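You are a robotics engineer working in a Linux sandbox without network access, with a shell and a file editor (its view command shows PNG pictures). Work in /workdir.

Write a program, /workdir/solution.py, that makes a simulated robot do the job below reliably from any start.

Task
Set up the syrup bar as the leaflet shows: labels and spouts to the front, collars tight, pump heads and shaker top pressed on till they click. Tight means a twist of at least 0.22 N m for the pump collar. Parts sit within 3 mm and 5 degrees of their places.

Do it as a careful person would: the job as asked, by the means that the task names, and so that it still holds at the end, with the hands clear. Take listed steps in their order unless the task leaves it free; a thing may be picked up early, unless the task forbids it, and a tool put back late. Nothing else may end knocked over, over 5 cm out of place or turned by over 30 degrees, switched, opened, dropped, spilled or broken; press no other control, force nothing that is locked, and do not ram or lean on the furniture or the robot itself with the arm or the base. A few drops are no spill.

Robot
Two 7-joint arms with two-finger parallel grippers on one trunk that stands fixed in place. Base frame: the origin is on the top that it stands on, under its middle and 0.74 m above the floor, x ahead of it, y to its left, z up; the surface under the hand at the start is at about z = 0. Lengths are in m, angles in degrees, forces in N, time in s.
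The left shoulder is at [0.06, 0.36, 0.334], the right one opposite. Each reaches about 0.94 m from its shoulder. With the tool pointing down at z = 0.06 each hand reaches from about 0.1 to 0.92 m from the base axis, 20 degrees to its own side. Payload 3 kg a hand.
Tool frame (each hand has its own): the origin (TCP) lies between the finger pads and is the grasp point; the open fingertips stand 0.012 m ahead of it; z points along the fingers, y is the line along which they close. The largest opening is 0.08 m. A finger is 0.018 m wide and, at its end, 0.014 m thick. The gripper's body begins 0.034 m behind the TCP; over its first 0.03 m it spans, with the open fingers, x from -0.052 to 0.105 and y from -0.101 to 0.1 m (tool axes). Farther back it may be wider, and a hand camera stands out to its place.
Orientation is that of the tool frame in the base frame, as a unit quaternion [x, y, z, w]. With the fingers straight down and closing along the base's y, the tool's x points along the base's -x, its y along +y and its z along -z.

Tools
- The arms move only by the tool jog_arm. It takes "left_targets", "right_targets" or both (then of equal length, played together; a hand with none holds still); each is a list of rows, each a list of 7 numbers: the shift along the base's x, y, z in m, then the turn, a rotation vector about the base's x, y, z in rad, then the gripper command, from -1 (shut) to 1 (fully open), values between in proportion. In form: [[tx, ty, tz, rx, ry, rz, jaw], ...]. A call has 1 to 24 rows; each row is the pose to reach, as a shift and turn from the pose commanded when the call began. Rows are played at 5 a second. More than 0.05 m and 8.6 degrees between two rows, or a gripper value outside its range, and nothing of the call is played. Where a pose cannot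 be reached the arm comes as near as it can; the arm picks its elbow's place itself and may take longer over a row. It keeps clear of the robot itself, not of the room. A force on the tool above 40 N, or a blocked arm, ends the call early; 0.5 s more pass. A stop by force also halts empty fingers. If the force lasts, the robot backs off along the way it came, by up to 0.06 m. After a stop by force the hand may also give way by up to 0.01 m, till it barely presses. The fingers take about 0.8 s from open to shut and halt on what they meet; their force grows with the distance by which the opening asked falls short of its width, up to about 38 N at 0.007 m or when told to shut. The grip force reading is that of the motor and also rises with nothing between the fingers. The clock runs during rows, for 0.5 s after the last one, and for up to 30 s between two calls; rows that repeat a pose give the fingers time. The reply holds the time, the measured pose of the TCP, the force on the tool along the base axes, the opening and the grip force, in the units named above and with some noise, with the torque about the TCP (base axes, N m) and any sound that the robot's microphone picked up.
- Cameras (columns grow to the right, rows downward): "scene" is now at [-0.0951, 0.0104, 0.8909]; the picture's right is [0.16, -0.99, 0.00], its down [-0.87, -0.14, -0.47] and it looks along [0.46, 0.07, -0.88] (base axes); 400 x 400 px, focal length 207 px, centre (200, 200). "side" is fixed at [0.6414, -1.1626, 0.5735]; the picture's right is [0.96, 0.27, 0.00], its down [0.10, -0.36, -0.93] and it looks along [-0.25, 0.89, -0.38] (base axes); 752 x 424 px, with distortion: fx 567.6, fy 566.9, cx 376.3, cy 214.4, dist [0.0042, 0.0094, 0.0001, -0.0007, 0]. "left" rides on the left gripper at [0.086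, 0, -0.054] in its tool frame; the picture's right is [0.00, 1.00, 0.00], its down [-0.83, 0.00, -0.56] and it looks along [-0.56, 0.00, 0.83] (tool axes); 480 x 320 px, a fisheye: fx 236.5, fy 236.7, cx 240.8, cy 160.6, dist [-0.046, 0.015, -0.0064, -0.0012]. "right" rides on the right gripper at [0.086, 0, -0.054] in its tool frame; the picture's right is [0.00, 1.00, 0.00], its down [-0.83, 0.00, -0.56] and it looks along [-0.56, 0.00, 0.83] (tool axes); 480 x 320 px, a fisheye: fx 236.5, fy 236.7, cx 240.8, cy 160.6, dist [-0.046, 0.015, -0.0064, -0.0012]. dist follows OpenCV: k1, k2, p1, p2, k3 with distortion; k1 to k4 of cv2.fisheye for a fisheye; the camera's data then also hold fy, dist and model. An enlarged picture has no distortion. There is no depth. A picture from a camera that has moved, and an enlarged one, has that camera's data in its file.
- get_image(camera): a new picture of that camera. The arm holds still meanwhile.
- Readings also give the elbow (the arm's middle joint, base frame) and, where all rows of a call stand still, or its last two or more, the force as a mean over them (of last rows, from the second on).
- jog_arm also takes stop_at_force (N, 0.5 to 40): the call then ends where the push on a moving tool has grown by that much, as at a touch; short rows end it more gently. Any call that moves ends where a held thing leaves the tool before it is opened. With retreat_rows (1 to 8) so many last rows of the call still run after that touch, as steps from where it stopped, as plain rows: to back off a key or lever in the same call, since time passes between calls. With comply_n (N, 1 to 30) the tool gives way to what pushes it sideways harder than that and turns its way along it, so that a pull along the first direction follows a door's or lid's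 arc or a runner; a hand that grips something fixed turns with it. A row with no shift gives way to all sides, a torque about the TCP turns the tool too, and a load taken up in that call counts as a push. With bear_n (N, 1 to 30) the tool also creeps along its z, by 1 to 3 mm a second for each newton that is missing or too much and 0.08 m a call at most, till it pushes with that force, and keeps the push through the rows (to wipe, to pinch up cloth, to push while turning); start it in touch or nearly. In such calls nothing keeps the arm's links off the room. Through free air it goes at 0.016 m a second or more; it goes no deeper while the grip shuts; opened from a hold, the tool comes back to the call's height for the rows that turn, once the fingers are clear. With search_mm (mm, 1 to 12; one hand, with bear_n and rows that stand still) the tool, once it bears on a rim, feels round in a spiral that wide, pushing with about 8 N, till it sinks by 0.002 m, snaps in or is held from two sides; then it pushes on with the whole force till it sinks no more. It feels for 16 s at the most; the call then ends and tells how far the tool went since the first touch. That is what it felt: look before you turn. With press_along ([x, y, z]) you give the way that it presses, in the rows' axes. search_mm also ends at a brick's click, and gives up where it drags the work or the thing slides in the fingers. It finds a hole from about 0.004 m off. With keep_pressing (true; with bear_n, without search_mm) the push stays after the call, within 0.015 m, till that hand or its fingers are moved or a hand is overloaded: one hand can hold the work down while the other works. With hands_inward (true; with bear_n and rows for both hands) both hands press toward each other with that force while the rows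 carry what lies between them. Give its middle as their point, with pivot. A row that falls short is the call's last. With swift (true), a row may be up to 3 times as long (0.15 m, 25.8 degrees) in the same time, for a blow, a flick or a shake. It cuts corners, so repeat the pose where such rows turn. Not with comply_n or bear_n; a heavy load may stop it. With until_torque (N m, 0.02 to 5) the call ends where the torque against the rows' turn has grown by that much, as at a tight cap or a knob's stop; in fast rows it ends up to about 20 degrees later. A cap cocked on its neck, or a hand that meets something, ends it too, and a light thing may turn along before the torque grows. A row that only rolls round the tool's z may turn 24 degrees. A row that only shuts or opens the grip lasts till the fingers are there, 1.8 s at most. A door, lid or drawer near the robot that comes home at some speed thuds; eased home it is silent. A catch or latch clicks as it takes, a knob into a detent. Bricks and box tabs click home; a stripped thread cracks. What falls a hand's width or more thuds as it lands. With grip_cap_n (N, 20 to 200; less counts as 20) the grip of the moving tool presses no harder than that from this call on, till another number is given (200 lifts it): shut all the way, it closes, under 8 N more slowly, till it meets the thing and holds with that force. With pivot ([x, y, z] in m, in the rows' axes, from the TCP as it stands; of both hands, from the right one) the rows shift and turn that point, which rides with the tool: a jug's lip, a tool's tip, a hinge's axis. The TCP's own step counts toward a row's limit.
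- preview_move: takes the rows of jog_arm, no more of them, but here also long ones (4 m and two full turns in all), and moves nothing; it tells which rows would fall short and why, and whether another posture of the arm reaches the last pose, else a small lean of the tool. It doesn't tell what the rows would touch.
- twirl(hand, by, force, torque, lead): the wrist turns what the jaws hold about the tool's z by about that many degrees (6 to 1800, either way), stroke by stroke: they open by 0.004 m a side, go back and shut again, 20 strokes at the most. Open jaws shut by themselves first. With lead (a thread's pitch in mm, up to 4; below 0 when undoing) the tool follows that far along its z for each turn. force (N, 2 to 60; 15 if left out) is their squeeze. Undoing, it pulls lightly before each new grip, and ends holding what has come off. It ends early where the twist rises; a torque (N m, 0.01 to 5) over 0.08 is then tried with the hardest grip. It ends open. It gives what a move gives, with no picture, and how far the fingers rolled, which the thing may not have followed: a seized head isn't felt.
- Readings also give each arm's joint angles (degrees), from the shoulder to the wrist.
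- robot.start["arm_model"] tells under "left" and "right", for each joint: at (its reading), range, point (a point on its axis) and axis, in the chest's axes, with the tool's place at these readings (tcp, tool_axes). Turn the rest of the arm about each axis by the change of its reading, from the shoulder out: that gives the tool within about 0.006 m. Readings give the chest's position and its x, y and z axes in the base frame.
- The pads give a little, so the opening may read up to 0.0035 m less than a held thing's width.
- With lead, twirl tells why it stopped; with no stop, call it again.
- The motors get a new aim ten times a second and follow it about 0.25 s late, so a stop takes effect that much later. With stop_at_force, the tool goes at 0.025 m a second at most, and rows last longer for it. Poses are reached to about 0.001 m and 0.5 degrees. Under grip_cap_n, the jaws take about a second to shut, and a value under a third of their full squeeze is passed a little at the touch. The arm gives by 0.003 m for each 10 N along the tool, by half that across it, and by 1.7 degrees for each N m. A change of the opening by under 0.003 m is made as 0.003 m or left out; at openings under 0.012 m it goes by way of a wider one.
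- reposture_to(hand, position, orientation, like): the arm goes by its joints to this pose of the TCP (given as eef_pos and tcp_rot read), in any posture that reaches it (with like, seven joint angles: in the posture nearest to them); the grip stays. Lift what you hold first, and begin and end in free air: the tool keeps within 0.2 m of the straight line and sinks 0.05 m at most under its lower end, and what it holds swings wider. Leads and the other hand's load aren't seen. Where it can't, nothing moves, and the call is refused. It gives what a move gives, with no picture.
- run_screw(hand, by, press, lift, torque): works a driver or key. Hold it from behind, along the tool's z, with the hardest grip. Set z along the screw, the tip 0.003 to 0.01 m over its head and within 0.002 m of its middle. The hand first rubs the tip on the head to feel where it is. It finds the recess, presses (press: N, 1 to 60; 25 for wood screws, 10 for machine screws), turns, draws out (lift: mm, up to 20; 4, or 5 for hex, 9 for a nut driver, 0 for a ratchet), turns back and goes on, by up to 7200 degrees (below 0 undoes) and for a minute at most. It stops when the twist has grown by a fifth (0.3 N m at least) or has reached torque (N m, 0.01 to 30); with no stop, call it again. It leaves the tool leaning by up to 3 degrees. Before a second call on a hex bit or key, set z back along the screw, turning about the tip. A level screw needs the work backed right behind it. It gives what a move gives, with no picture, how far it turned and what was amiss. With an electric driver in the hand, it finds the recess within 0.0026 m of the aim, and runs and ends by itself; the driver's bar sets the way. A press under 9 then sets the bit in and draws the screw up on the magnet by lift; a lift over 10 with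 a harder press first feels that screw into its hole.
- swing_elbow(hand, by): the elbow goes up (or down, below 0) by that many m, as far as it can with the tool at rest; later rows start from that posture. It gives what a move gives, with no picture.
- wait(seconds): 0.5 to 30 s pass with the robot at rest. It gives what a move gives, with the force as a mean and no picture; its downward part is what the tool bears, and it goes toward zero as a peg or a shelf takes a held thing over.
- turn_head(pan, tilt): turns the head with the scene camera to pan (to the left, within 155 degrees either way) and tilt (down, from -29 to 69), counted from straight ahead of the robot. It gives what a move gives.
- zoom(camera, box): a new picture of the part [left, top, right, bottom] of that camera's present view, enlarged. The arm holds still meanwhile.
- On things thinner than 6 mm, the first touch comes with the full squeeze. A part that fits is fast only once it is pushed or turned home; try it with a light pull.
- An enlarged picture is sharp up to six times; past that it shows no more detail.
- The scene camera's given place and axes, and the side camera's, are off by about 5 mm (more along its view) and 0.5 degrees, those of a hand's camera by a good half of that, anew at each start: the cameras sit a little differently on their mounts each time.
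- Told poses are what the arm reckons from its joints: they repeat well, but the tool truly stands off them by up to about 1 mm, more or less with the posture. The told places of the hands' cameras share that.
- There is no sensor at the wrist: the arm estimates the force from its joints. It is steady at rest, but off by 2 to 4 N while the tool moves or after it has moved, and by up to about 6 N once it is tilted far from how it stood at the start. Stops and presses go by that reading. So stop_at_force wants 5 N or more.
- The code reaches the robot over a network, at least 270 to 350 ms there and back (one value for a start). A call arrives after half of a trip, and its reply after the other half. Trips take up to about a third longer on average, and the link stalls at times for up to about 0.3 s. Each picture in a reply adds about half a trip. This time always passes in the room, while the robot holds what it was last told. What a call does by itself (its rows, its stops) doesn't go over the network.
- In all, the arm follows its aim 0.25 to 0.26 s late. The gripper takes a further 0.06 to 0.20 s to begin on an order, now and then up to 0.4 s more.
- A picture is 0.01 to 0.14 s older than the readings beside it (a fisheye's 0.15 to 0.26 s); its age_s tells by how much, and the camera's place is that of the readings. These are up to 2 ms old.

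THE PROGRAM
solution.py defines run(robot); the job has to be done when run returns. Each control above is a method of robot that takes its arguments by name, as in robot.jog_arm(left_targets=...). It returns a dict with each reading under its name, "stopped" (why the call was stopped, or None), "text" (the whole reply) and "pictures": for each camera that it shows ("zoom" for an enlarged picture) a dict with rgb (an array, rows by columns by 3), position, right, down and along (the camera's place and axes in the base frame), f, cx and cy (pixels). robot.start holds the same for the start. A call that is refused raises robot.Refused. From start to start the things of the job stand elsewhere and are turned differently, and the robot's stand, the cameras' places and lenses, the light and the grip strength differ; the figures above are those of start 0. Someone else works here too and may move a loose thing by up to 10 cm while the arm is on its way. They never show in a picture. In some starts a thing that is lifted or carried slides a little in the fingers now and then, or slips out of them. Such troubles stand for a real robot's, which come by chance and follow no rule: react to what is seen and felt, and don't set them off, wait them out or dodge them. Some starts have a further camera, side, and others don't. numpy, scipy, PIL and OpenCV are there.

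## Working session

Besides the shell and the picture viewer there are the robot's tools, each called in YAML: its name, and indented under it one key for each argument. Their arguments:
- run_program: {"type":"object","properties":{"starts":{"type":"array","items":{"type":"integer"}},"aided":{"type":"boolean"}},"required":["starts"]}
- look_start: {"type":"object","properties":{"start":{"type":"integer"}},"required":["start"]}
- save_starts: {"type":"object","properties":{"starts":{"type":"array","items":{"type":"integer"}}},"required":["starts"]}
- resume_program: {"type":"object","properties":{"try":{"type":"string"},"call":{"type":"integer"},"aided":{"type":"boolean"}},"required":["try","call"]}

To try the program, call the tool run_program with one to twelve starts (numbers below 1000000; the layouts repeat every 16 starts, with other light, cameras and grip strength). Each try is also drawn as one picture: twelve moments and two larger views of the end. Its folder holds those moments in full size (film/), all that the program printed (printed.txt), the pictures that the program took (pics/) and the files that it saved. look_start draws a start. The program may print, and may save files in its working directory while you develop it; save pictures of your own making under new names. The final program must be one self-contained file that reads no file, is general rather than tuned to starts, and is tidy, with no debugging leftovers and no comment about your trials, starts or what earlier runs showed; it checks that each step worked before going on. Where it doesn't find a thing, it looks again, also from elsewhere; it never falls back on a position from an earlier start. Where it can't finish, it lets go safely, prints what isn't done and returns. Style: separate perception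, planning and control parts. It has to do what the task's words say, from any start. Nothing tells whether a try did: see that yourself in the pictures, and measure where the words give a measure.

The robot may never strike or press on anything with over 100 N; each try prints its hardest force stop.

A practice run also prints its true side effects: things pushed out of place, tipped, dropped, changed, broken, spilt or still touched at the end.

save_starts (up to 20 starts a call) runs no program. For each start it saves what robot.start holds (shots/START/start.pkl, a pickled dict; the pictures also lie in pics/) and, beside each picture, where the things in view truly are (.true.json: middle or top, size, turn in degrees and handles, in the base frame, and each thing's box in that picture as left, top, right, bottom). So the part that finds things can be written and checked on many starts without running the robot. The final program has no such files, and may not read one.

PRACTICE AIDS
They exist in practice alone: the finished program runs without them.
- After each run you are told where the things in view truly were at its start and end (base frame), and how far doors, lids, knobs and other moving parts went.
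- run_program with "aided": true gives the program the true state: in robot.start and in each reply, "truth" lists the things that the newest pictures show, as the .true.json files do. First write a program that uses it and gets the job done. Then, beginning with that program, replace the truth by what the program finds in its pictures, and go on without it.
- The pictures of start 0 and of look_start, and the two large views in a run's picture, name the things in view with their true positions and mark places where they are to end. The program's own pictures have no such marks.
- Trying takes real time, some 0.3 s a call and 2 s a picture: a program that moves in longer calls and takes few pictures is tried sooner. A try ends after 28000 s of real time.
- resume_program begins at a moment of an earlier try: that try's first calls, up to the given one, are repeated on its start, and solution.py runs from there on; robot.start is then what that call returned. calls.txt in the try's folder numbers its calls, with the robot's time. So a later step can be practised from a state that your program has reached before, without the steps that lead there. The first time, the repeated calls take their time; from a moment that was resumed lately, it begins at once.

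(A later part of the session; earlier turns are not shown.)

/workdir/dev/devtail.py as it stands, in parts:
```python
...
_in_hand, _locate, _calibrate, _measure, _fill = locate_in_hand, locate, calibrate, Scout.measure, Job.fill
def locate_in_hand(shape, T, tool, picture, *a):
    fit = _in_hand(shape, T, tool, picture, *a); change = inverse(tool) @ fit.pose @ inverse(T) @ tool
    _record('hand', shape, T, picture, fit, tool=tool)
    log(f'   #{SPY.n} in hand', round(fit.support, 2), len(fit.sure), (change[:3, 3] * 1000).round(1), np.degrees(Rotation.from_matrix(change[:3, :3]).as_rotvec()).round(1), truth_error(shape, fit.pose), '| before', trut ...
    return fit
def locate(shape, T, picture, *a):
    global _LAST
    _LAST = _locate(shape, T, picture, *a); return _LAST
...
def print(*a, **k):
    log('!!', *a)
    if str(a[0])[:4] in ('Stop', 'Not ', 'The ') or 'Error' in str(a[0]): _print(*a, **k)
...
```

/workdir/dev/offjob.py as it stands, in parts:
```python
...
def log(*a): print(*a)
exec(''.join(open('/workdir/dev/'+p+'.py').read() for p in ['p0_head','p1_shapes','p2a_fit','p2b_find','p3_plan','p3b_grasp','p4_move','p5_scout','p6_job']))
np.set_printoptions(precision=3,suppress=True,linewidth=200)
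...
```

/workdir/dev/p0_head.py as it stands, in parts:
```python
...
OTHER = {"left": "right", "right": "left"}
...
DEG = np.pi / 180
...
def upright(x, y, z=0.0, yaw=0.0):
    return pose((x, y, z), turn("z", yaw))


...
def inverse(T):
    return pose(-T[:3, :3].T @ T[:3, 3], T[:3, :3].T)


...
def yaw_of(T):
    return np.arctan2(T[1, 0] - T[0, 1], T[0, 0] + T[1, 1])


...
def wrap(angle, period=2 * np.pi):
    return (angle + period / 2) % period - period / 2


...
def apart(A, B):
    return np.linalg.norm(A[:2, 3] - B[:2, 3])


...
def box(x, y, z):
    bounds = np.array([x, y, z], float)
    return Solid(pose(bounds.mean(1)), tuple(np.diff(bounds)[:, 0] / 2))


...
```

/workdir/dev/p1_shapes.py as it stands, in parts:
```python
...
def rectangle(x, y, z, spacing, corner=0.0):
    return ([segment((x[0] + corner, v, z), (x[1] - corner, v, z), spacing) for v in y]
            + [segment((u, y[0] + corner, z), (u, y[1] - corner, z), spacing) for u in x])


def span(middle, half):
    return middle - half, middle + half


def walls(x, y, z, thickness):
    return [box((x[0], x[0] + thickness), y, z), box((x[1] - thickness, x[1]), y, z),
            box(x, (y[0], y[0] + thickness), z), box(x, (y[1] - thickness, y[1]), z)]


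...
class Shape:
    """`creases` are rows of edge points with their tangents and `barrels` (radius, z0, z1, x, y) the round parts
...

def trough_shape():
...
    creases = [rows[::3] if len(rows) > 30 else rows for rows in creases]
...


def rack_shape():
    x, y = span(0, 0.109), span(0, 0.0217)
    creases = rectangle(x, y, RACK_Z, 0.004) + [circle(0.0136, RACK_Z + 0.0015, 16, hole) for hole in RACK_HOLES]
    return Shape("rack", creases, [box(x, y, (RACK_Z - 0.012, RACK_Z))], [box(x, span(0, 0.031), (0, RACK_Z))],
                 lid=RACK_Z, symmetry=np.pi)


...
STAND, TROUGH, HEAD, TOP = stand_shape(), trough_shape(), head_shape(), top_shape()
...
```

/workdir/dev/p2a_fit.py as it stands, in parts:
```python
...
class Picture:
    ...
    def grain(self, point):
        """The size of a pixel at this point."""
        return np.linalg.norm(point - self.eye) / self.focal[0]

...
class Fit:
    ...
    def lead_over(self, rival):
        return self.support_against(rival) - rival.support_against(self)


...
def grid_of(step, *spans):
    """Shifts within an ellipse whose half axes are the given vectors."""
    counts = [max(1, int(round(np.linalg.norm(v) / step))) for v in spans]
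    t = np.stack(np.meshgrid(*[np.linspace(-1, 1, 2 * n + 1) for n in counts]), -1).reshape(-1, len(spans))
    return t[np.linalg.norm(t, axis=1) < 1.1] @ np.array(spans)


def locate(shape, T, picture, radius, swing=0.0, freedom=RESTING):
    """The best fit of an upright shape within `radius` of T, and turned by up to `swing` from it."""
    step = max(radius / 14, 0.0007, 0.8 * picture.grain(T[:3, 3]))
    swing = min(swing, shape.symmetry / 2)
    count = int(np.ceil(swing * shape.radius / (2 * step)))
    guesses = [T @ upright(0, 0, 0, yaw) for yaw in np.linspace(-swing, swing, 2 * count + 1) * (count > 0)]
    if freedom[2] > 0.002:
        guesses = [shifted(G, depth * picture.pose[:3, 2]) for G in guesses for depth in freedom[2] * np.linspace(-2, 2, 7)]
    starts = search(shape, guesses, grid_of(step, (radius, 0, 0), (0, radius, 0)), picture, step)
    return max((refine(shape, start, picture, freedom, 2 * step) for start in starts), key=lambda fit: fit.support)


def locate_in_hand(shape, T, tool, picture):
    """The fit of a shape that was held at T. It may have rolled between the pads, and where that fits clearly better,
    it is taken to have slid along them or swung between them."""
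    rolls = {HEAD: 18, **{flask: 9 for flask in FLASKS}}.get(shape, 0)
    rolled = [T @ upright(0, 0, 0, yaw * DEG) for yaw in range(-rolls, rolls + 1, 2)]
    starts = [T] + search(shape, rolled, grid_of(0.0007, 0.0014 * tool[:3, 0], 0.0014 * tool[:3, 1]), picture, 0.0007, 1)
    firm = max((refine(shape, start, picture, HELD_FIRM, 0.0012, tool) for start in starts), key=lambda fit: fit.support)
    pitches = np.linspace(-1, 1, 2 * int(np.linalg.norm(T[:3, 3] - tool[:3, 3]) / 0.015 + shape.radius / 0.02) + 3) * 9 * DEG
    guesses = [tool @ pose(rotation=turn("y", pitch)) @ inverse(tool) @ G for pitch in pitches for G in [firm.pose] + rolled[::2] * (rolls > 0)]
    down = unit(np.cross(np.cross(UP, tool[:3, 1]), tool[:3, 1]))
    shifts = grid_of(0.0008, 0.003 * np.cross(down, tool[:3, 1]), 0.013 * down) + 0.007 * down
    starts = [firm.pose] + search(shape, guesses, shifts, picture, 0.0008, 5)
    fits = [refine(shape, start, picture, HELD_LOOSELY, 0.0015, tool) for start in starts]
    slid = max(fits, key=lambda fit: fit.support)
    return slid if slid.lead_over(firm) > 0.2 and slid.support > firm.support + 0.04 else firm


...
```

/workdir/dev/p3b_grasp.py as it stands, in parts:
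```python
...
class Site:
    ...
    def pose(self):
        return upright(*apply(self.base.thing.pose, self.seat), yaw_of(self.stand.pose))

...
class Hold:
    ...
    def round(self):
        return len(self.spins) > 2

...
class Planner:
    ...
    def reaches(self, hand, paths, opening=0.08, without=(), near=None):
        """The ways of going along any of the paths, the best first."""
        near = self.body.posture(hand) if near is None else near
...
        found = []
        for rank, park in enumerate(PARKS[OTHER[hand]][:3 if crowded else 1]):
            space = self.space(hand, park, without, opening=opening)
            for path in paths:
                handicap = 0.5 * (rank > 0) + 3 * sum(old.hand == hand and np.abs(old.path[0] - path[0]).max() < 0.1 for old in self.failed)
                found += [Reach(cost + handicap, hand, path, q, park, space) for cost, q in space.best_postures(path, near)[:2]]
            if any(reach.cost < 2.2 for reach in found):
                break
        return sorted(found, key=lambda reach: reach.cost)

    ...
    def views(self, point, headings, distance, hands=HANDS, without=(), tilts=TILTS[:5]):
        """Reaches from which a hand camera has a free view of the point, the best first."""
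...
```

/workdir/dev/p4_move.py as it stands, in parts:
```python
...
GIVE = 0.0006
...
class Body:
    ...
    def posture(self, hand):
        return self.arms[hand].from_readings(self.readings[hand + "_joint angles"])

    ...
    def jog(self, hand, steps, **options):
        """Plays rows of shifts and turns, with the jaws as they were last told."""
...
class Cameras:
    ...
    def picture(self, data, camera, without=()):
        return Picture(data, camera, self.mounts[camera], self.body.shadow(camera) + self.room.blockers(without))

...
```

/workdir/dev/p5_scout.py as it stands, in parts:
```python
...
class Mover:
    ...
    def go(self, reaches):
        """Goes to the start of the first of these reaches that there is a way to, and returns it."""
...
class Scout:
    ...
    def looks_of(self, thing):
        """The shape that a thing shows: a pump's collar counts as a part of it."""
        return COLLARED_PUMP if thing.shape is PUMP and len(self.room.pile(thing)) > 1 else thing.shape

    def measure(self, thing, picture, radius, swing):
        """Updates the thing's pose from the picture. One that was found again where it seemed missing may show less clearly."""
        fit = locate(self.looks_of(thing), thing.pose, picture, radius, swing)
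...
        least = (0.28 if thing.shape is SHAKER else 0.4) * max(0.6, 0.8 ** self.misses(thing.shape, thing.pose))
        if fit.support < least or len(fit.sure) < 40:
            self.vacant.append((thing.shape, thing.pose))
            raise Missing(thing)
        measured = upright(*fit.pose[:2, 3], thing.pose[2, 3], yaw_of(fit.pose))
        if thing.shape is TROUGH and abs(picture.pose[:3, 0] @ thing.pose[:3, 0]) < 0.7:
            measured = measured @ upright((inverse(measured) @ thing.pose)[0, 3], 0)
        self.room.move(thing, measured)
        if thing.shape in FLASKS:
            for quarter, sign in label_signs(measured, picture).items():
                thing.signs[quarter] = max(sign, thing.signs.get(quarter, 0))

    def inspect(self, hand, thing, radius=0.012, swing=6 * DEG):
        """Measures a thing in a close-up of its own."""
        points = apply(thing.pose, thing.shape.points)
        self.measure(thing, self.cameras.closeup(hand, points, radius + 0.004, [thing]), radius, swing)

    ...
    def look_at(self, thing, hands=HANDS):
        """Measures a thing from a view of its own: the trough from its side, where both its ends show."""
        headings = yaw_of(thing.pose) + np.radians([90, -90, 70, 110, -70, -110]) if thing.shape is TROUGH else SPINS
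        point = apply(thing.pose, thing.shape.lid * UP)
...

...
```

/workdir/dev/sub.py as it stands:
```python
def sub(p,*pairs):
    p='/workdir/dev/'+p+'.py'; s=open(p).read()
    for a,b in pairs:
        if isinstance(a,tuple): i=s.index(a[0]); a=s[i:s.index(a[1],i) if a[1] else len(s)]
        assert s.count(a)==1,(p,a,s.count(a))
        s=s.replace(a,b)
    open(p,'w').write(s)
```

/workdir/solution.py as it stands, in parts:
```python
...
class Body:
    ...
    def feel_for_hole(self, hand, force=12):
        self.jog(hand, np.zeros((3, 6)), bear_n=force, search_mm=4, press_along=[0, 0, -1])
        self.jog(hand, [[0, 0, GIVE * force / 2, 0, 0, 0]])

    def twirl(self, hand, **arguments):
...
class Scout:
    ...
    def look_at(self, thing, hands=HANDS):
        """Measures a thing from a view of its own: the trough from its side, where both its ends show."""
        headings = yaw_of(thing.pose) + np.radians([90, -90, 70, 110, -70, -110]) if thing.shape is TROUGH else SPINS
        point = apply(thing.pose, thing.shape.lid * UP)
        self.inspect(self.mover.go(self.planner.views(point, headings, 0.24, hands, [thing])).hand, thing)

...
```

```bash
cd /workdir; export OMP_NUM_THREADS=1 OPENBLAS_NUM_THREADS=1; cat > /tmp/e1.py <<'EOF'
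exec(open('/workdir/dev/sub.py').read())
sub('p1_shapes',(('def trough_shape','def rack_shape'),'''def trough_shape():
    x, y, inside = span(0, 0.145), span(0, 0.02), (span(0, 0.1424), span(0, 0.0174))
    creases = (rectangle(span(0, 0.1445), span(0, 0.0197), 0.019, 0.002, 0.005) + rectangle(*inside, 0.0195, 0.002, 0.004)
               + rectangle(*inside, 0.002, 0.002, 0.004) + rectangle(x, y, 0.001, 0.004, 0.006))
    creases = [rows[::3] if len(rows) > 30 else rows for rows in creases]
    opaque = walls(span(0, 0.1442), span(0, 0.0192), (0, 0.019), 0.0014) + [box(x, y, (0, 0.001))]
    return Shape("drip trough", creases, opaque, walls(x, y, (0, 0.02), 0.0015), lid=0.02, symmetry=np.pi)


'''))
sub('p4_move',('''        self.jog(hand, [[0, 0, GIVE * force / 2, 0, 0, 0]])
''',''))
sub('p3b_grasp',('''        near = self.body.posture(hand) if near is None else near
        crowded = apart(paths[0][0], self.body.arms[OTHER[hand]].base) < 0.35
''','''        near = self.body.posture(hand) if near is None else near
        crowded = any(apart(path[0], self.body.arms[OTHER[hand]].base) < 0.35 for path in paths[:1])
'''))
sub('p5_scout',('''        least = (0.28''','''        if radius > 0.012:
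            fit = locate(self.looks_of(thing), fit.pose, picture, 0.003)
        least = (0.28'''),
('''        self.inspect(self.mover.go(self.planner.views(point, headings, 0.24, hands, [thing])).hand, thing)''',
'''        self.inspect(self.mover.go(self.planner.views(point, headings, 0.24, hands, [thing])).hand, thing, 0.022)'''))
EOF
cat dev/sub.py; python3 /tmp/e1.py; grep -n "def trough_shape" -A10 dev/p1_shapes.py | head -14; cat dev/offjob.py | head -30
cat > t36.py <<'EOF'
exec(open('/workdir/t35.py').read().split('if __name__')[0])
rng=np.random.default_rng(1); S=TROUGH
for f in F:
    if f['kind']!='rest' or not f['side']: continue
    e=[]
    for k in range(5):
        T=f['true']@upright(*rng.uniform(-1,1,2)*(.018,.006),0,rng.uniform(-1,1)*DEG)
        fit=locate(S,locate(S,T,f['pic'],.022,6*DEG).pose,f['pic'],.003); d=inverse(f['true'])@fit.pose
        e.append([d[0,3]*1000,d[1,3]*1000,np.degrees(yaw_of(d)),fit.support])
    e=np.array(e); print(f['run'],f['n'],e[:,0].round(1),e[:,1].round(1),e[:,3].round(2).min(),len(fit.sure))
for f in F:
    if f['kind']=='hand':
        fit=locate_in_hand(S,f['T'],f['tool'],f['pic']); d=inverse(f['true'])@fit.pose; d0=inverse(f['true'])@f['T']
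        print('%.1f>%.1f/%.1f>%.1f'%tuple(np.abs([d0[0,3],d[0,3],d0[1,3],d[1,3]])*1000),'y%.1f'%np.degrees(wrap(yaw_of(d),np.pi)),'%.2f'%fit.support,end=' | ')
EOF
python3 t36.py
```

```text
def sub(p,*pairs):
    p='/workdir/dev/'+p+'.py'; s=open(p).read()
    for a,b in pairs:
        if isinstance(a,tuple): i=s.index(a[0]); a=s[i:s.index(a[1],i) if a[1] else len(s)]
        assert s.count(a)==1,(p,a,s.count(a))
        s=s.replace(a,b)
    open(p,'w').write(s)
131:def trough_shape():
132-    x, y, inside = span(0, 0.145), span(0, 0.02), (span(0, 0.1424), span(0, 0.0174))
133-    creases = (rectangle(span(0, 0.1445), span(0, 0.0197), 0.019, 0.002, 0.005) + rectangle(*inside, 0.0195, 0.002, 0.004)
134-               + rectangle(*inside, 0.002, 0.002, 0.004) + rectangle(x, y, 0.001, 0.004, 0.006))
135-    creases = [rows[::3] if len(rows) > 30 else rows for rows in creases]
136-    opaque = walls(span(0, 0.1442), span(0, 0.0192), (0, 0.019), 0.0014) + [box(x, y, (0, 0.001))]
137-    return Shape("drip trough", creases, opaque, walls(x, y, (0, 0.02), 0.0015), lid=0.02, symmetry=np.pi)
138-
139-
140-def rack_shape():
141-    x, y = span(0, 0.109), span(0, 0.0217)
# offline job from a checkpoint
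import pickle,time,sys
def log(*a): print(*a)
exec(''.join(open('/workdir/dev/'+p+'.py').read() for p in ['p0_head','p1_shapes','p2a_fit','p2b_find','p3_plan','p3b_grasp','p4_move','p5_scout','p6_job']))
np.set_printoptions(precision=3,suppress=True,linewidth=200)
_SHAPES = {s.name: s for s in [STAND, TROUGH, HEAD, TOP, RACK, LEAFLET, PUMP, COLLAR, SHAKER] + FLASKS}
def restore(path):
    d = pickle.load(open(path, 'rb'))
    class R: start=d['start']
    job = Job(R); job.body.readings = dict(d['last']); job.body.jaws = d['jaws']; job.body.aims = d['aims']; job.room.area = d['area']; job.scout.cameras.mounts = d['mounts']; job.scout.unseen = d['unseen']
    for t in d['things']:
        job.room.things.append(Thing(_SHAPES[t['shape']], t['pose'])); vars(job.room.things[-1]).update({k: v for k, v in t.items() if k != 'shape'})
    th = job.room.things; job.sites = leaflet_steps(job.room.all(STAND)[0])
    for t in th: t.carrier = None if t.carrier is None else th[t.carrier]
    k = len(th) - d['lost']; job.room.things, job.room.lost = th[:k], th[k:]
    for s, i in zip(job.sites, d['sites']): s.thing = None if i is None else th[i]
    job.mover.loads.update({h: l and Load(th[l[0]], Hold(**l[1]), l[2]) for h, l in d['loads'].items()})
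    return job
def setq(job,hand,q):
    b=job.body; a=b.arms[hand]; T=a.tool(q)
    b.readings={**b.readings,hand+'_joint angles':a.to_readings(q),hand+'_eef_pos':T[:3,3],hand+'_tcp_rot':Rotation.from_matrix(T[:3,:3]).as_quat()}
    b.aims[hand]=T
64 13
020_start2 58 [-1.2 -1.3 -1.3 -1.3 -1.2] [1.9 1.9 1.9 1.9 1.9] 0.62 331
020_start4 43 [0.8 0.8 8.1 0.8 0.8] [-0.8 -0.8 -0.6 -0.8 -0.8] 0.55 331
025_start13 43 [14.1 -0.2 -0.1 -0.2 -0.1] [-0.5 -0.5 -0.5 -0.4 -0.5] 0.55 329
025_start2 49 [0.5 0.5 0.5 0.5 0.5] [2.8 2.8 2.8 2.7 2.8] 0.6 329
025_start2 76 [1.1 1.1 1.1 1.2 1.1] [1.9 1.9 1.9 1.9 1.9] 0.6 329
025_start3 41 [-0.7 -0.7 -0.7  7.9 -0.7] [1.2 1.2 1.2 1.2 1.2] 0.58 329
027_start100 86 [-0.8 -2.6 -0.7 -2.6 -0.8] [-0.5 -0.5 -0.4 -0.5 -0.4] 0.65 331
027_start101 41 [0.1 0.2 0.1 0.1 0.1] [ 0.  0.  0. -0. -0.] 0.64 331
027_start102 153 [-0.4 -0.4 -0.4 -0.4 -0.4] [0.1 0.  0.1 0.1 0.1] 0.65 331
027_start104 44 [1.  1.1 1.1 1.1 1.1] [ 0.1 -0.  -0.  -0.  -0. ] 0.66 331
027_start105 44 [0.1 0.1 0.1 0.1 0.1] [-0.8 -0.8 -0.8 -0.8 -0.8] 0.67 331
027_start96 53 [1.1 1.1 1.1 1.1 1.1] [-0.5 -0.5 -0.6 -0.5 -0.5] 0.71 331
027_start97 41 [0.5 0.5 0.5 0.6 0.5] [1.  1.  1.  1.1 1.1] 0.68 270
0.6>0.3/1.2>0.8 y-0.0 0.64 | 1.7>1.2/0.5>1.3 y-0.3 0.58 | 2.0>2.0/0.1>0.2 y-0.7 0.54 | 2.7>3.0/0.1>0.6 y-0.7 0.54 | 0.4>1.6/1.0>1.1 y0.4 0.69 | 0.1>0.0/0.6>0.6 y0.5 0.65 | 0.8>0.3/0.2>0.2 y0.3 0.61 | 1.3>2.8/0.3>1.5 y-0.0 0.71 | 2.1>2.2/0.7>1.7 y-0.1 0.71 | 2.0>2.5/1.5>0.8 y-0.5 0.63 | 8.9>8.6/0.9>0.2 y-0.1 0.61 | 9.8>9.7/0.3>0.1 y0.1 0.58 | 1.6>1.2/0.0>0.0 y-0.1 0.48 | 1.9>1.9/0.2>1.1 y-0.0 0.55 | 4.7>4.6/0.3>1.0 y-0.2 0.60 | 2.8>2.7/1.0>0.2 y-0.3 0.62 | 2.5>3.5/0.1>0.4 y-0.3 0.58 | 2.3>2.2/1.9>1.4 y0.3 0.63 | 1.4>2.0/1.2>0.3 y0.3 0.70 | 
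```

```bash
cd /workdir; cat dev/p3_plan.py
```

```text
# ======================================================================================================
# Planning, part 1: kinematics, clearance, postures and ways
# ======================================================================================================

# Modified Denavit-Hartenberg rows (a, d, cos alpha, sin alpha) of the arm, and the tool on its last link.
LINKS = [(0, 0.333, 1, 0), (0, 0, 0, -1), (0, 0.316, 0, 1), (0.0825, 0, 0, 1), (-0.0825, 0.384, 0, -1),
         (0, 0, 0, 1), (0.088, 0, 0, 1)]
TOOL_ON_WRIST = pose((0, 0, 0.207), turn("z", np.pi))
EASY_POSTURE = np.array([0, 0, 0, -120, 0, 120, 0]) * DEG
STRETCHED = -42 * DEG
JOINT_WEIGHTS = np.array([1.0, 1.5, 1.0, 1.5, 1.0, 1.0, 0.4])

# Balls (link, x, y, z, radius) that cover the arm; link 8 is the tool. The first ones stay round the shoulder.
SHOULDER_BALLS = 8
ARM_BALLS = np.array([
    (0, 0, 0, 0.05, 0.085), (0, -0.08, 0, 0.04, 0.08),
    (1, 0, -0.065, 0, 0.064), (1, 0, -0.03, -0.05, 0.062), (1, 0, 0, -0.12, 0.06), (1, 0, 0, -0.19, 0.06),
    (2, 0, 0, 0.065, 0.064), (2, 0, -0.05, 0.03, 0.062), (2, 0, -0.12, 0, 0.06), (2, 0, -0.18, 0, 0.06),
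    (3, 0, 0, -0.09, 0.06), (3, 0.035, 0.02, -0.045, 0.058), (3, 0.0825, 0.055, 0, 0.057),
    (4, 0, 0, 0.055, 0.057), (4, -0.045, 0.04, 0.025, 0.058), (4, -0.0825, 0.09, 0, 0.06),
    (5, 0, 0, -0.23, 0.06), (5, 0, 0.03, -0.18, 0.055), (5, 0, 0.07, -0.13, 0.04), (5, 0, 0.085, -0.07, 0.042),
    (5, 0, 0.075, 0, 0.056),
    (6, 0, 0, -0.005, 0.056), (6, 0.088, 0.035, 0, 0.05), (6, 0.088, -0.015, 0, 0.05),
    (7, 0, 0, 0.07, 0.048), (8, 0, -0.058, -0.122, 0.032)])
HAND_BALLS = np.array(
    [(8, 0, y, z, 0.025) for y in np.linspace(-0.079, 0.079, 7) for z in (-0.057, -0.078)]
    + [(8, -0.036, y, z, 0.017) for y in (-0.02, 0, 0.02) for z in (-0.056, -0.08)]
    + [(8, 0.088, 0, -0.056, 0.021), (8, 0.06, 0, -0.075, 0.014), (8, 0.035, 0, -0.09, 0.016)])
FINGER_BALLS = np.array([(8, 0, 0.007, 0.003, 0.01), (8, 0, 0.01, -0.011, 0.011), (8, 0, 0.013, -0.026, 0.013)])
ARM_MARGIN, HAND_MARGIN, POST_MARGIN, JOINT_MARGIN = 0.008, 0.002, 0.01, 4 * DEG
WIDE_BERTH, NARROW_BERTH = 0.035, 0.015
# The robot makes no move by the joints that brings this ball of the forearm so near to that one of the other shoulder.
FOREARM_BALL, SHOULDER_BALL, SHOULDER_BERTH = 19, 6, 0.3

HEAD_POST = [cylinder(0.058, (0, 0.09)), box((-0.115, 0.075), (-0.03, 0.03), (0.085, 0.12)),
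             Solid(pose((-0.095, 0, 0.39), turn("y", -17.5 * DEG)), (0, 0, 0.3), 0.028),
             Solid(pose((-0.15, 0, 0.8), turn("y", 10 * DEG)), (0, 0, 0.18), 0.07)]


def link_pose(i, angle):
    a, d, ca, sa = LINKS[i]
    c, s = np.cos(angle), np.sin(angle)
    T = np.zeros(np.shape(angle) + (4, 4))
    T[..., 0, 0], T[..., 0, 1], T[..., 0, 3] = c, -s, a
    T[..., 1, 0], T[..., 1, 1], T[..., 1, 2], T[..., 1, 3] = s * ca, c * ca, -sa, -d * sa
    T[..., 2, 0], T[..., 2, 1], T[..., 2, 2], T[..., 2, 3] = s * sa, c * sa, ca, d * ca
    T[..., 3, 3] = 1
    return T


class Arm:
    """Kinematics of one arm. Postures are rows of seven angles in the convention of LINKS."""

    def __init__(self, hand, model):
        side = -1 if hand == "left" else 1
        self.hand = hand
        self.sign = np.array([side, 1, side, -1, side, -1, side])
        self.zero = np.array([0, 0, 0, 0, 0, np.pi, 0])
        self.base = pose((*model["point"][0][:2], 0.001))
        self.low, self.high = np.sort(self.from_readings(np.array(model["range"]).T), axis=0)

    def from_readings(self, readings):
        return np.radians(readings) * self.sign + self.zero

    def to_readings(self, q):
        return np.degrees((q - self.zero) * self.sign)

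    def frames(self, q):
        chain = [np.broadcast_to(self.base, q.shape[:-1] + (4, 4))]
        for i in range(7):
            chain.append(chain[-1] @ link_pose(i, q[..., i]))
        return np.stack(chain + [chain[-1] @ TOOL_ON_WRIST], -3)

    def tool(self, q):
        return self.frames(q)[..., 8, :, :]

    @staticmethod
    def jacobian(frames):
        axes = frames[..., 1:8, :3, 2]
        levers = frames[..., 8:, :3, 3] - frames[..., 1:8, :3, 3]
        return np.swapaxes(np.concatenate([np.cross(axes, levers), axes], -1), -1, -2)

    def joint_room(self, q):
        return np.minimum(q - self.low, self.high - q).min(-1)

    def postures(self, T, spacing=14 * DEG):
        """Postures that put the tool at T, in closed form for a sweep of the last joint."""
        q7 = np.linspace(self.low[6], self.high[6], 329)
        wrist = inverse(self.base) @ T @ inverse(TOOL_ON_WRIST) @ np.linalg.inv(link_pose(6, q7))
        shoulder = np.einsum("nji,nj->ni", wrist[:, :3, :3], [0, 0, LINKS[0][1]] - wrist[:, :3, 3])
        offset, upper, fore = LINKS[3][0], LINKS[2][1], LINKS[4][1]
        a, b = np.hypot(offset, upper), np.hypot(offset, fore)
        bend = (a * a + b * b - (shoulder ** 2).sum(1)) / (2 * a * b)
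        q4 = np.arccos(np.clip(bend, -1, 1)) - np.pi - np.arctan(offset / upper) - np.arctan(offset / fore)
        seen = np.linalg.inv(link_pose(3, q4) @ link_pose(4, 0 * q4)) @ [0, 0, -upper, 1]
        slant = seen[:, 2] / np.hypot(shoulder[:, 0], shoulder[:, 1])
        found = []
        for branch in (1, -1):
            q6 = np.arctan2(shoulder[:, 0], shoulder[:, 1]) + branch * np.arccos(np.clip(slant, -1, 1))
            w = np.einsum("nij,nj->ni", link_pose(5, q6)[:, :3, :3], shoulder)
            q5 = np.arctan2(seen[:, 1], seen[:, 0]) - np.arctan2(w[:, 1], w[:, 0])
            R = wrist[:, :3, :3] @ np.swapaxes((link_pose(3, q4) @ link_pose(4, q5) @ link_pose(5, q6))[:, :3, :3], 1, 2)
            for k in (1, -1):
                q = np.stack([np.arctan2(k * R[:, 1, 2], k * R[:, 0, 2]), k * np.arccos(np.clip(R[:, 2, 2], -1, 1)),
                              np.arctan2(k * R[:, 2, 1], -k * R[:, 2, 0]), q4, q5, q6, q7], 1)
                found.append(q[(np.abs(bend) < 1) & (np.abs(slant) < 1)])
        q = (np.concatenate(found) - self.low) % (2 * np.pi) + self.low
        q = q[self.joint_room(q) > JOINT_MARGIN]
        travelled = np.cumsum(np.linalg.norm(np.diff(q, axis=0, prepend=q[:1]), axis=1))
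        return q[np.unique(travelled // spacing, return_index=True)[1]]

    def step_to(self, q, T):
        """One least-motion step of postures q toward the tool pose T, and how far off they were."""
        frames = self.frames(q)
        tool = frames[..., 8, :, :]
        error = np.concatenate([T[..., :3, 3] - tool[..., :3, 3],
                                np.cross(tool[..., :3, :3], T[..., :3, :3], axis=-2).sum(-1) / 2], -1)
        J = self.jacobian(frames)
        Jt = np.swapaxes(J, -1, -2)
        step = (Jt @ np.linalg.solve(J @ Jt + 1e-5 * np.eye(6), error[..., None]))[..., 0]
        return q + step, np.linalg.norm(error * [1, 1, 1, 0.2, 0.2, 0.2], axis=-1)

    def follow(self, q, poses):
        """The postures (steps, n, 7) that straight moves through `poses` lead to, and which ones keep up."""
        trail, keeps_up = [q], np.ones(len(q), bool)
        for A, B in zip(poses, poses[1:]):
            shift, spin = B[:3, 3] - A[:3, 3], rotation_between(A, B)
            count = int(max(np.linalg.norm(shift) / 0.03, np.linalg.norm(spin) / (10 * DEG))) + 1
            for t in np.arange(1, count + 1) / count:
                T = pose(A[:3, 3] + t * shift, Rotation.from_rotvec(t * spin).as_matrix() @ A[:3, :3])
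                q, error = self.step_to(self.step_to(q, T)[0], T)
                keeps_up &= (error < 0.005) & (np.abs(q - trail[-1]).max(-1) < 25 * DEG)
                trail.append(q)
        return np.array(trail), keeps_up

    def balls(self, q, table):
        frames = self.frames(q)[..., table[:, 0].astype(int), :3, :]
        return (frames[..., :3] @ table[:, 1:4, None])[..., 0] + frames[..., 3]


class Space:
    """What one arm, with its opening and load, has to keep clear of, and how far the load may lean on its way."""

    def __init__(self, arm, solids, other_arm, other_q, opening=0.08, load=(), max_lean=np.pi):
        fingers = FINGER_BALLS + [0, 0, opening / 2, 0, 0]
        self.arm, self.solids, self.max_lean = arm, list(solids), max_lean
        self.table = np.vstack([ARM_BALLS, HAND_BALLS, fingers, fingers * [1, 1, -1, 1, 1], np.reshape(load, (-1, 5))])
        self.radii = self.table[:, 4]
        self.margins = np.zeros(len(self.table))
        self.margins[:len(ARM_BALLS) + len(HAND_BALLS)] = HAND_MARGIN
        self.margins[:len(ARM_BALLS)] = ARM_MARGIN
        self.moving = np.arange(len(self.table)) >= SHOULDER_BALLS
        self.feet = np.array([apply(base, ARM_BALLS[0, 1:4]) for base in (arm.base, other_arm.base)])
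        other = np.vstack([ARM_BALLS, HAND_BALLS[::3], [(8, 0, y, -0.012, 0.03) for y in (-0.04, 0.04)]])
        self.other_centres, self.other_radii = other_arm.balls(other_q, other), self._guarded(other)

    @staticmethod
    def _guarded(table):
        """The radii within which the robot does not let its moving parts come near these balls."""
        return table[:, 4] + np.where((table[:, 0] <= 1) & (np.abs(table[:, 2]) < 0.01), 0.023, 0.016)

    def clearances(self, q):
        """The least room, beyond the margins, of the arm's links and of the hand with its load."""
        centres = self.arm.balls(q, self.table).astype(np.float32)
        links = self.table[:, 0]
        room = distances(self.solids, centres).min(-1) - self.margins
        robot = np.minimum(distances(HEAD_POST, centres).min(-1) - POST_MARGIN, self._gaps(centres, self.other_centres, self.other_radii))
        for near, far in ((links <= 1, links >= 5), (links == 2, links >= 6), (links == 3, links >= 8)):
            gaps = self._gaps(centres[..., far, :], centres[..., near, :], self._guarded(self.table[near]))
            robot[..., far] = np.minimum(robot[..., far], gaps)
        room = np.minimum(room, robot) - self.radii
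        return room[..., self.moving & (links < 7)].min(-1), room[..., links >= 7].min(-1)

    @staticmethod
    def _gaps(points, centres, radii):
        squares = ((points ** 2).sum(-1)[..., None] + (centres ** 2).sum(-1)[..., None, :]
                   - 2 * points @ np.swapaxes(centres, -1, -2))
        return (np.sqrt(np.maximum(squares, 0)) - radii).min(-1)

    def rate(self, q, poses):
        """A cost for each start posture of going straight through `poses`; infinite where it can't."""
        trail, keeps_up = self.arm.follow(q, poses)
        joints = self.arm.joint_room(trail).min(0)
        cost = np.full(len(q), np.inf)
        ok = np.flatnonzero(keeps_up & (joints > JOINT_MARGIN) & (trail[..., 3].max(0) < STRETCHED))
        if len(ok):
            trail = trail[:, ok]
            links, hand = (room.min(0) for room in self.clearances(trail))
            agility = np.linalg.svd(self.arm.jacobian(self.arm.frames(trail[[0, -1]])), compute_uv=False)[..., -1].min(0)
            forearm = self.arm.balls(trail[[0, -1]], ARM_BALLS[[FOREARM_BALL]])[..., 0, :]
            cramped = np.linalg.norm(forearm - self.other_centres[SHOULDER_BALL], axis=-1).min(0) < SHOULDER_BERTH
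            feet = (self._gaps(self.arm.balls(trail, HAND_BALLS), self.feet, ARM_BALLS[0, 4]) - HAND_BALLS[:, 4]).min((0, 2))
            value = (1.5 * cramped + 250 * np.clip(0.036 - feet, 0, 1)
                     + 3 * np.clip(1 - links / 0.06, 0, 1) ** 2 + 2 * np.clip(1 - hand / 0.02, 0, 1) ** 2
                     + 3 * np.clip(1 - joints[ok] / (25 * DEG), 0, 1) ** 2 + 3 * np.clip(1 - agility / 0.1, 0, 1) ** 2
                     + 0.25 * (((trail[0] - EASY_POSTURE) * [0.6, 0.7, 1, 0.3, 1.2, 0.5, 0.5]) ** 2).sum(-1))
            cost[ok] = np.where((links > 0) & (hand > 0) & (agility > 0.025), value, np.inf)
        return cost

    def allows(self, q, poses):
        return bool(np.isfinite(self.rate(q[None], poses)[0]))

    def best_postures(self, poses, near=None):
        """(cost, start posture) for going straight through `poses`, the best first."""
        q = self.arm.postures(poses[0])
        if len(q):
            q = q[np.minimum(*self.clearances(q)) > 0]
        if not len(q):
            return []
        cost = self.rate(q, poses)
        if near is not None:
            cost = cost + 0.15 * np.abs(q - near).max(-1)
        return [(cost[i], q[i]) for i in np.argsort(cost) if np.isfinite(cost[i])]

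    def leg_is_free(self, start, goal, margin):
        """Whether a straight move of the joints is clear and keeps the tool near its line and its lean."""
        t = np.linspace(0, 1, int(np.abs(goal - start).max() / (2.5 * DEG)) + 3)[:, None]
        q = start + t * (goal - start)
        tools = self.arm.tool(q)
        points = tools[:, :3, 3]
        line = unit(points[-1] - points[0])
        along = np.clip((points - points[0]) @ line, 0, np.linalg.norm(points[-1] - points[0]))
        gravity = tools[:, 2, :3]
        if (np.linalg.norm(points - points[0] - along[:, None] * line, axis=1).max() > 0.15
                or points[:, 2].min() < min(points[0, 2], points[-1, 2]) - 0.035
                or (gravity @ gravity[0]).min() < np.cos(self.max_lean)):
            return False
        ramp = np.minimum(t, 1 - t)[:, 0] * np.abs(goal - start).max() / (20 * DEG)
        for room, wanted, gain in zip(self.clearances(q), (0.015, margin), (0.008, margin)):
            at_ends = np.where(t[:, 0] < 0.5, room[0], room[-1])
            if (room < np.minimum(wanted, at_ends - 0.002 + gain * ramp)).any():
                return False
        return True

    def _above(self, q):
        """The posture q, and those that a free move straight up from it leads to."""
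        found = [q]
        for rise in (0.06, 0.13, 0.2):
            T = self.arm.tool(q)
            trail, keeps_up = self.arm.follow(q[None], [T, raised(T, rise)])
            if keeps_up[0] and self.arm.joint_room(trail[-1, 0]) > JOINT_MARGIN and self.leg_is_free(q, trail[-1, 0], 0.0):
                found.append(trail[-1, 0])
        return found

    def _milestones(self, start, goal, count, spread):
        """Postures in free air about the line from start to goal, with the wrist bent so that a load stays upright."""
        chance = np.random.default_rng(count)
        t = np.clip(chance.uniform(-0.1, 1.1, (count, 1)), 0, 1)
        q = start + t * (goal - start) + chance.normal(0, spread, (count, 7)) * chance.uniform(0.2, 1, (count, 1)) / JOINT_WEIGHTS ** 0.5
        up = unit(np.hstack([1 - t, t]) @ self.arm.tool(np.array([start, goal]))[:, 2, :3])
        for _ in range(5):
            frames = self.arm.frames(q)
            error = np.cross((frames[:, 8, :3, :3] @ up[..., None])[..., 0], UP)
            q[:, 4:6] += np.clip((np.linalg.pinv(np.swapaxes(frames[:, 5:7, :2, 2], 1, 2)) @ error[:, :2, None])[..., 0], -0.5, 0.5)
        q = q[(np.linalg.norm(error, axis=1) < 0.02) & (self.arm.joint_room(q) > JOINT_MARGIN)]
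        links, hand = self.clearances(q)
        return q[(links > 0.02) & (hand > NARROW_BERTH + 0.005)]

    def _route(self, nodes):
        """The shortest free chain of near postures from the first node to the second, or None."""
        lengths, others = cKDTree(nodes * JOINT_WEIGHTS).query(nodes * JOINT_WEIGHTS, min(16, len(nodes)))
        crowding = 1 + 2 * np.clip(1 - np.minimum(*self.clearances(nodes)) / 0.06, 0, 1)
        graph = csr_matrix(((lengths * crowding[:, None] + 1e-6).ravel(), others.ravel(), np.arange(len(nodes) + 1) * others.shape[1]))
        graph, checked = graph.maximum(graph.T), set()
        for _ in range(120):
            costs, after = dijkstra(graph, indices=1, return_predecessors=True)
            if costs[0] > 1e5:
                return None
            chain = [0]
            while chain[-1] != 1:
                chain.append(after[chain[-1]])
            legs = set(zip(chain, chain[1:])) - checked
            blocked = [(i, j) for i, j in legs if not self.leg_is_free(nodes[i], nodes[j], NARROW_BERTH)]
            if not blocked:
                return nodes[chain]
            checked |= legs
            for i, j in blocked:
                graph[i, j] = graph[j, i] = 1e6
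        return None

    def _straightened(self, chain):
        way, here = [], 0
        while here < len(chain) - 1:
            here = next((k for k in range(len(chain) - 1, here + 1, -1) if self.leg_is_free(chain[here], chain[k], WIDE_BERTH)), here + 1)
            way.append(chain[here])
        return way

    def way(self, start, goal):
        """Postures to pass through from start to goal by straight moves of the joints, or None."""
        if self.leg_is_free(start, goal, WIDE_BERTH):
            return [goal]
        starts, goals = self._above(start), self._above(goal)
        for i, j in sorted(np.ndindex(len(starts), len(goals)), key=sum)[1:]:
            if self.leg_is_free(starts[i], goals[j], WIDE_BERTH):
                return [starts[i]] * (i > 0) + [goals[j]] + [goal] * (j > 0)
        for count, spread in ((600, 0.4), (3000, 0.7)):
            milestones = self._milestones(starts[-1], goals[-1], count, spread)
            chain = self._route(np.vstack([start, goal, *starts[1:], *goals[1:], milestones]))
            if chain is not None:
                return self._straightened(chain)
        return None


def arm_shadow(arm, q, last_link=8):
    """Solids that stand for the arm, up to a link, where it hides things from a camera."""
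    table = np.vstack([ARM_BALLS, HAND_BALLS[::2]])
    table = table[table[:, 0] <= last_link]
    return [cylinder(radius, span(centre[2], 0.6 * radius), *centre[:2]) for centre, radius in zip(arm.balls(q, table), table[:, 4])]
```

```bash
cd /workdir; export OMP_NUM_THREADS=1 OPENBLAS_NUM_THREADS=1; cat > /tmp/e1.py <<'EOF'
exec(open('/workdir/dev/sub.py').read())
sub('p2a_fit',('''    """The best fit of an upright shape within `radius` of T, and turned by up to `swing` from it."""
    step = max(radius / 14, 0.0007, 0.8 * picture.grain(T[:3, 3]))
''','''    """The best fit of an upright shape within `radius` of T (one number, or one each along its x and y), and turned
    by up to `swing` from it."""
    radii = np.broadcast_to(radius, 2)
    step = max(radii.min() / 14, 0.0007, 0.8 * picture.grain(T[:3, 3]))
'''),('grid_of(step, (radius, 0, 0), (0, radius, 0))','grid_of(step, *(T[:3, :2] * radii).T)'),
('''def locate_in_hand(''','''def in_line_with(T, before):
    """The pose T, shifted along its x to where it was before. A view along the trough does not tell that shift well."""
    return T @ pose(((inverse(T) @ before)[0, 3], 0, 0))


def locate_trough(T, picture, radius, swing):
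    """The long edges outweigh the ends, so these get a search of their own where the view is from the side."""
    fit = locate(TROUGH, T, picture, radius, swing)
    if abs(picture.pose[:3, 0] @ T[:3, 0]) > 0.7:
        return locate(TROUGH, fit.pose, picture, (1.5 * radius, 0.003))
    return replace(fit, pose=in_line_with(fit.pose, T))


def locate_in_hand('''),
('''    return slid if slid.lead_over(firm) > 0.2 and slid.support > firm.support + 0.04 else firm
''','''    fit = slid if slid.lead_over(firm) > 0.2 and slid.support > firm.support + 0.04 else firm
    return replace(fit, pose=in_line_with(fit.pose, T)) if shape is TROUGH else fit
'''))
sub('p5_scout',('''        fit = locate(self.looks_of(thing), thing.pose, picture, radius, swing)
        if radius > 0.012:
            fit = locate(self.looks_of(thing), fit.pose, picture, 0.003)
''','''        shape = self.looks_of(thing)
        fit = locate_trough(thing.pose, picture, radius, swing) if shape is TROUGH else locate(shape, thing.pose, picture, radius, swing)
'''),('''        if thing.shape is TROUGH and abs(picture.pose[:3, 0] @ thing.pose[:3, 0]) < 0.7:
            measured = measured @ upright((inverse(measured) @ thing.pose)[0, 3], 0)
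''',''))
EOF
python3 /tmp/e1.py
cat > t36.py <<'EOF'
exec(open('/workdir/t35.py').read().split('if __name__')[0])
rng=np.random.default_rng(1); S=TROUGH
for f in F:
    if f['kind']!='rest' or not f['side']: continue
    e=[]
    for k in range(8):
        T=f['true']@upright(*rng.uniform(-1,1,2)*(.018,.006),0,rng.uniform(-1,1)*DEG)
        fit=locate_trough(T,f['pic'],.022,6*DEG); d=inverse(f['true'])@fit.pose
        e.append([d[0,3]*1000,d[1,3]*1000,np.degrees(yaw_of(d)),fit.support])
    e=np.array(e); print(f['run'],f['n'],e[:,0].round(1),e[:,3].round(2).min(),len(fit.sure))
EOF
python3 t36.py; cat dev/t5.py | head -40
```

```text
64 13
020_start2 58 [-1.3 -1.2 -1.3 -1.3 -1.3 -1.3 -1.3 -1.3] 0.62 331
020_start4 43 [0.8 0.8 0.8 0.8 0.8 0.8 0.8 0.8] 0.61 331
025_start13 43 [-0.2 -0.1 -0.1 -0.1 -0.1 -0.2 -0.1 -0.2] 0.6 329
025_start2 49 [ 0.5  0.5  0.5  0.5  0.5  0.5 -1.7  0.6] 0.59 329
025_start2 76 [1.1 1.1 1.1 1.2 1.1 1.1 1.1 1.1] 0.6 329
025_start3 41 [-0.7 -0.7 -0.7 -0.7 -0.7 -0.7 -0.7 -0.7] 0.63 329
027_start100 86 [-0.8 -0.8 -0.8 -2.6 -0.8 -2.6 -2.6 -2.6] 0.65 331
027_start101 41 [0.1 0.1 0.1 0.1 0.1 0.1 0.1 0.1] 0.64 331
027_start102 153 [-0.4 -0.4 -0.4 -0.4 -0.4 -0.4 -0.4 -0.4] 0.65 331
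027_start104 44 [1.1 1.1 1.1 1.1 1.1 1.1 1.1 1.1] 0.69 331
027_start105 44 [0.1 0.1 0.1 0.1 0.1 0.1 0.1 0.1] 0.67 331
027_start96 53 [1.1 1.1 1.1 1.1 1.1 1.1 1.1 1.1] 0.71 331
027_start97 41 [0.5 0.5 0.5 0.5 0.5 0.5 0.5 0.5] 0.68 270
exec(open('dev/off.py').read())
def robot_blockers(run):
    st=pickle.load(open('shots/0/start.pkl','rb')); out=list(HEAD_POST[:2])
    for h in HANDS:
        a=Arm(h,st['arm_model'][h]); q=np.array([-25 if h=='left' else 0,-10,0,-50,0,60,0])*DEG
        for c,r in zip(a.balls(q,ARM_BALLS),ARM_BALLS[:,4]): out.append(cylinder(r,span(c[2],0.6*r),*c[:2]))
    return out
if __name__=='__main__':
  B=robot_blockers(0); ims=[]
  for s in map(int,sys.argv[1:]):
    d,P=stitched(f'007_start{s}'); p=Picture(d,'scene',blockers=B); im=bright(p.rgb).copy(); t=time.time()
    area=table_edges(p,table_colour(p,np.array([[.1,.5],[-.45,.4]]))); f=spot_leaflet(p,area); print(s,round(f.support,2),end='')
    overlay(LEAFLET,f.pose,p,im=im,win=.002); p.blockers+=[b.moved(f.pose) for b in LEAFLET.bulk[:1]]; line=''; taken=[b.moved(f.pose) for b in LEAFLET.bulk]
    for sh,n in [(STAND,1),(RACK,1)]+[(F,1) for F in FLASKS]+[(SHAKER,1),(TROUGH,1),(COLLAR,4),(HEAD,4),(TOP,1)]:
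        L=spot(sh,p,area,n,taken,UNCALIBRATED if sh is STAND else RESTING); line+=f' | {sh.name.split()[-1 if "pump" in sh.name or "top" in sh.name else 0][:5]} '+' '.join(f'{a:.2f}' for a,T in L[:n+1])
        tt=[t for t in truth(s) if t['name'].split()[0]==sh.name.split()[0] and n==1 and sh is not TOP and 'pump' not in t['name'] or sh is STAND and 'stand' in t['name']]
        if tt and L: line+=f' ({np.linalg.norm(L[0][1][:2,3]-tt[0]["centre"][:2])*1000:.0f},{np.degrees(wrap(yaw_of(L[0][1])-tt[0]["yaw"]*DEG,sh.symmetry or 1e-3)):.0f})'
        for a,T in L[:n]:
            if a>0.72: overlay(sh,T,p,im=im,win=0.0015); p.blockers+=[b.moved(T) for b in sh.opaque]; taken+=[b.moved(T) for b in sh.bulk]
    print(line,round(time.time()-t)); ims.append(im)
  save('a.png',grid(ims[:2],1))
```

```bash
cd /workdir; export OMP_NUM_THREADS=1 OPENBLAS_NUM_THREADS=1; grep -n "==" -A22 runs/027_start103/log.txt | head -40 | cut -c1-160; ls runs/027_start103/*.pkl; cat dev/kin.py | head -50
```

```text
61:== drip trough
62-CHECKPOINT 40  cpu 36 real 152
63-area [[-0.02, 0.7800000000000005], [-0.85, 0.8120000000000016]]
64-   stand [389.29 161.38   0.  ] -90  ERR [0.3 1.4 0. ] yaw -0.3 tilt 0.0/0
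65-   leaflet [575.91 151.53   0.07] -90  
66-   rack [ 468.97 -200.84    0.  ] 122  
67-   pump [ 509.87 -267.26    6.  ] 122  ERR [-2.1 -0.3  0. ] yaw -0.0 tilt 0.0/0
68-   pump [ 482.61 -222.98    6.  ] 122  ERR [-2.4  0.   0. ] yaw -0.0 tilt 0.0/0
69-   pump [ 455.34 -178.7     6.  ] 122  ERR [-1.7  0.3  0. ] yaw -0.0 tilt 0.0/0
70-   pump [ 428.07 -134.43    6.  ] 122  ERR [-1.9 -0.4  0. ] yaw -0.0 tilt 0.0/0
71-   cake batter flask [506.72 185.25   0.  ] 23 {3: 0.0} ERR [ 0.7  1.3 -0.5] yaw -2.2 tilt 0.0/0
72-   chocolate flask [273.77 190.99   0.  ] 47 {3: 0.0} ERR [-0.2  2.  -0.5] yaw -3.1 tilt 0.0/0
73-   raspberry flask [333.27 422.3    0.  ] 84 {2: 0.04, 3: 0.55} ERR [ 2.3  2.3 -0.5] yaw -0.1 tilt 0.0/0
74-   sprinkle shaker [370.36 601.04   0.  ] 0  ERR [ 3.4  4.  -0. ] yaw 0.0 tilt 0.0/0
75-   drip trough [179.53 233.45   0.  ] 90  ERR [ 0.5  3.4 -0. ] yaw -1.2 tilt 0.0/0
76-   pump collar [ 194.18 -206.43    0.  ] 0  ERR [-1.8  0.6 -0.5] yaw -0.0 tilt 0.0/0
77-   pump collar [ 243.67 -304.57    0.  ] 0  
78-   pump collar [ 150.23 -122.51    0.  ] 0  ERR [-1.8  1.5 -0.5] yaw 0.0 tilt 0.0/0
79-   pump collar [231.5  -80.21   0.  ] 0  ERR [-1.5  0.8 -0.5] yaw -0.0 tilt 0.0/0
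80-   pump head [ 326.9  -170.01    0.  ] -21  ERR [-2.4  0.8 -0.5] yaw -1.9 tilt 0.0/0
81-   pump head [333.14 -65.07   0.  ] 3  ERR [-1.9  0.5 -0.5] yaw -2.2 tilt 0.0/0
82-   pump head [257.22 326.82   0.  ] 30  
83-   shaker top [249.66   2.51   0.  ] 17  
runs/027_start103/cp_40.pkl
runs/027_start103/fits.pkl
runs/027_start103/pics.pkl
# kinematic dry run of the whole job from an explored room: python3 dev/kin.py START...
import sys,glob,json,time
exec(open('/workdir/dev/offjob.py').read())
def dry(path,start,verbose=False):
    job=restore(path); body=job.body; room=job.room
    tr=json.load(open(f'/workdir/shots/{start%16}/pics/000_scene.true.json'))['things']
    for cam in ('left','right','side'):
        try: tr+=json.load(open(f'/workdir/shots/{start%16}/pics/000_{cam}.true.json'))['things']
        except FileNotFoundError: pass
    for sh in FLASKS:
        x=next((t for t in tr if t['name']==sh.name.replace(' flask',' syrup flask')),None)
        if x and not room.all(sh): room.add(sh,upright(*x['centre'][:2],0,x['yaw']*DEG))
        if x: room.all(sh)[0].pose=upright(*room.all(sh)[0].pose[:2,3],0,x['yaw']*DEG)
    if start==6: room.all(TROUGH)[0].pose=upright(.174,-.002,0,54*DEG)
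    stats=dict(rep=0,jog=0,deg=0)
    def call(name,**k):
        if name=='reposture_to':
            h=k['hand']; q=body.arms[h].from_readings(np.array(k['like'])); stats['deg']+=np.degrees(np.abs(q-body.posture(h)).max()); setq(job,h,q); stats['rep']+=1
        elif name=='jog_arm':
            h='left' if 'left_targets' in k else 'right'; row=np.array(k[h+'_targets'][-1]); A=body.aims[h]; a=body.arms[h]
            B=pose(A[:3,3]+row[:3],Rotation.from_rotvec(row[3:6]).as_matrix()@A[:3,:3])
            tr_,ok=a.follow(body.posture(h)[None],[body.tool(h),B]); q=a.step_to(tr_[-1,0],B)[0]
            if np.abs(a.tool(q)-B).max()>.002 or a.joint_room(q)<0: print('   JOG FAILS',h,ok,[f.name for f in __import__('traceback').extract_stack()][-6:-2],np.degrees(body.posture(h)).round(),np.degrees(q).round(),row)
            setq(job,h,q); body.aims[h]=A; stats['jog']+=1
            body.readings[h+'_width']=(row[6]+1)*.04 if row[6]>-1 else stats['w']
        body.readings={**body.readings,'stopped':None}; body.sounds.append('snap')
        return body.readings
    body.call=call
    sc=job.scout; sc.inspect=lambda *a,**k:None; sc.inspect_load=lambda *a,**k:None; sc.read_label=lambda f,**k:None
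    hands=job.hands; hands.push=lambda hand,seated,force: body.move(hand,seated); hands.screw=hands.straighten=lambda *a:True
    job.check=lambda *a:True
    _pick=hands.pick; out=[]
    def pick(load,picks):
        stats['w']=load.hold.width; tilt=np.degrees(np.arcsin(np.clip(load.grip[2,0],-1,1)))*-1
        out.append(f"{picks[0].hand[0]}{'/%d'%round(tilt) if abs(tilt)>1 else ''}{'S' if load.hold.short or load.hold.at!=HOLDS[load.thing.shape].at else ''}:{picks[0].cost:.1f}"); return _pick(load,picks)
    hands.pick=pick
    _put=hands.put_by
    def put(*a): out.append('by'); return _put(*a)
    hands.put_by=put
    globals()['ATTEMPTS']=2
    t0=time.time()
    for s in job.sites:
        if s.thing: continue
        out.append('|'+s.name[:2]); t1=time.time()
        try: job.fill(s)
        except Trouble as e:
            out.append(f'FAIL {e} {[np.round(t.pose[:2,3],3).tolist() for t in room.all(s.shape) if not t.placed]}'); break
        if time.time()-t1>15: out.append(f'({time.time()-t1:.0f}s)')
    print(start,f'cpu {time.time()-t0:.0f}',{k:round(v) for k,v in stats.items() if k!='w'},' '.join(out),flush=True)
    return job
```

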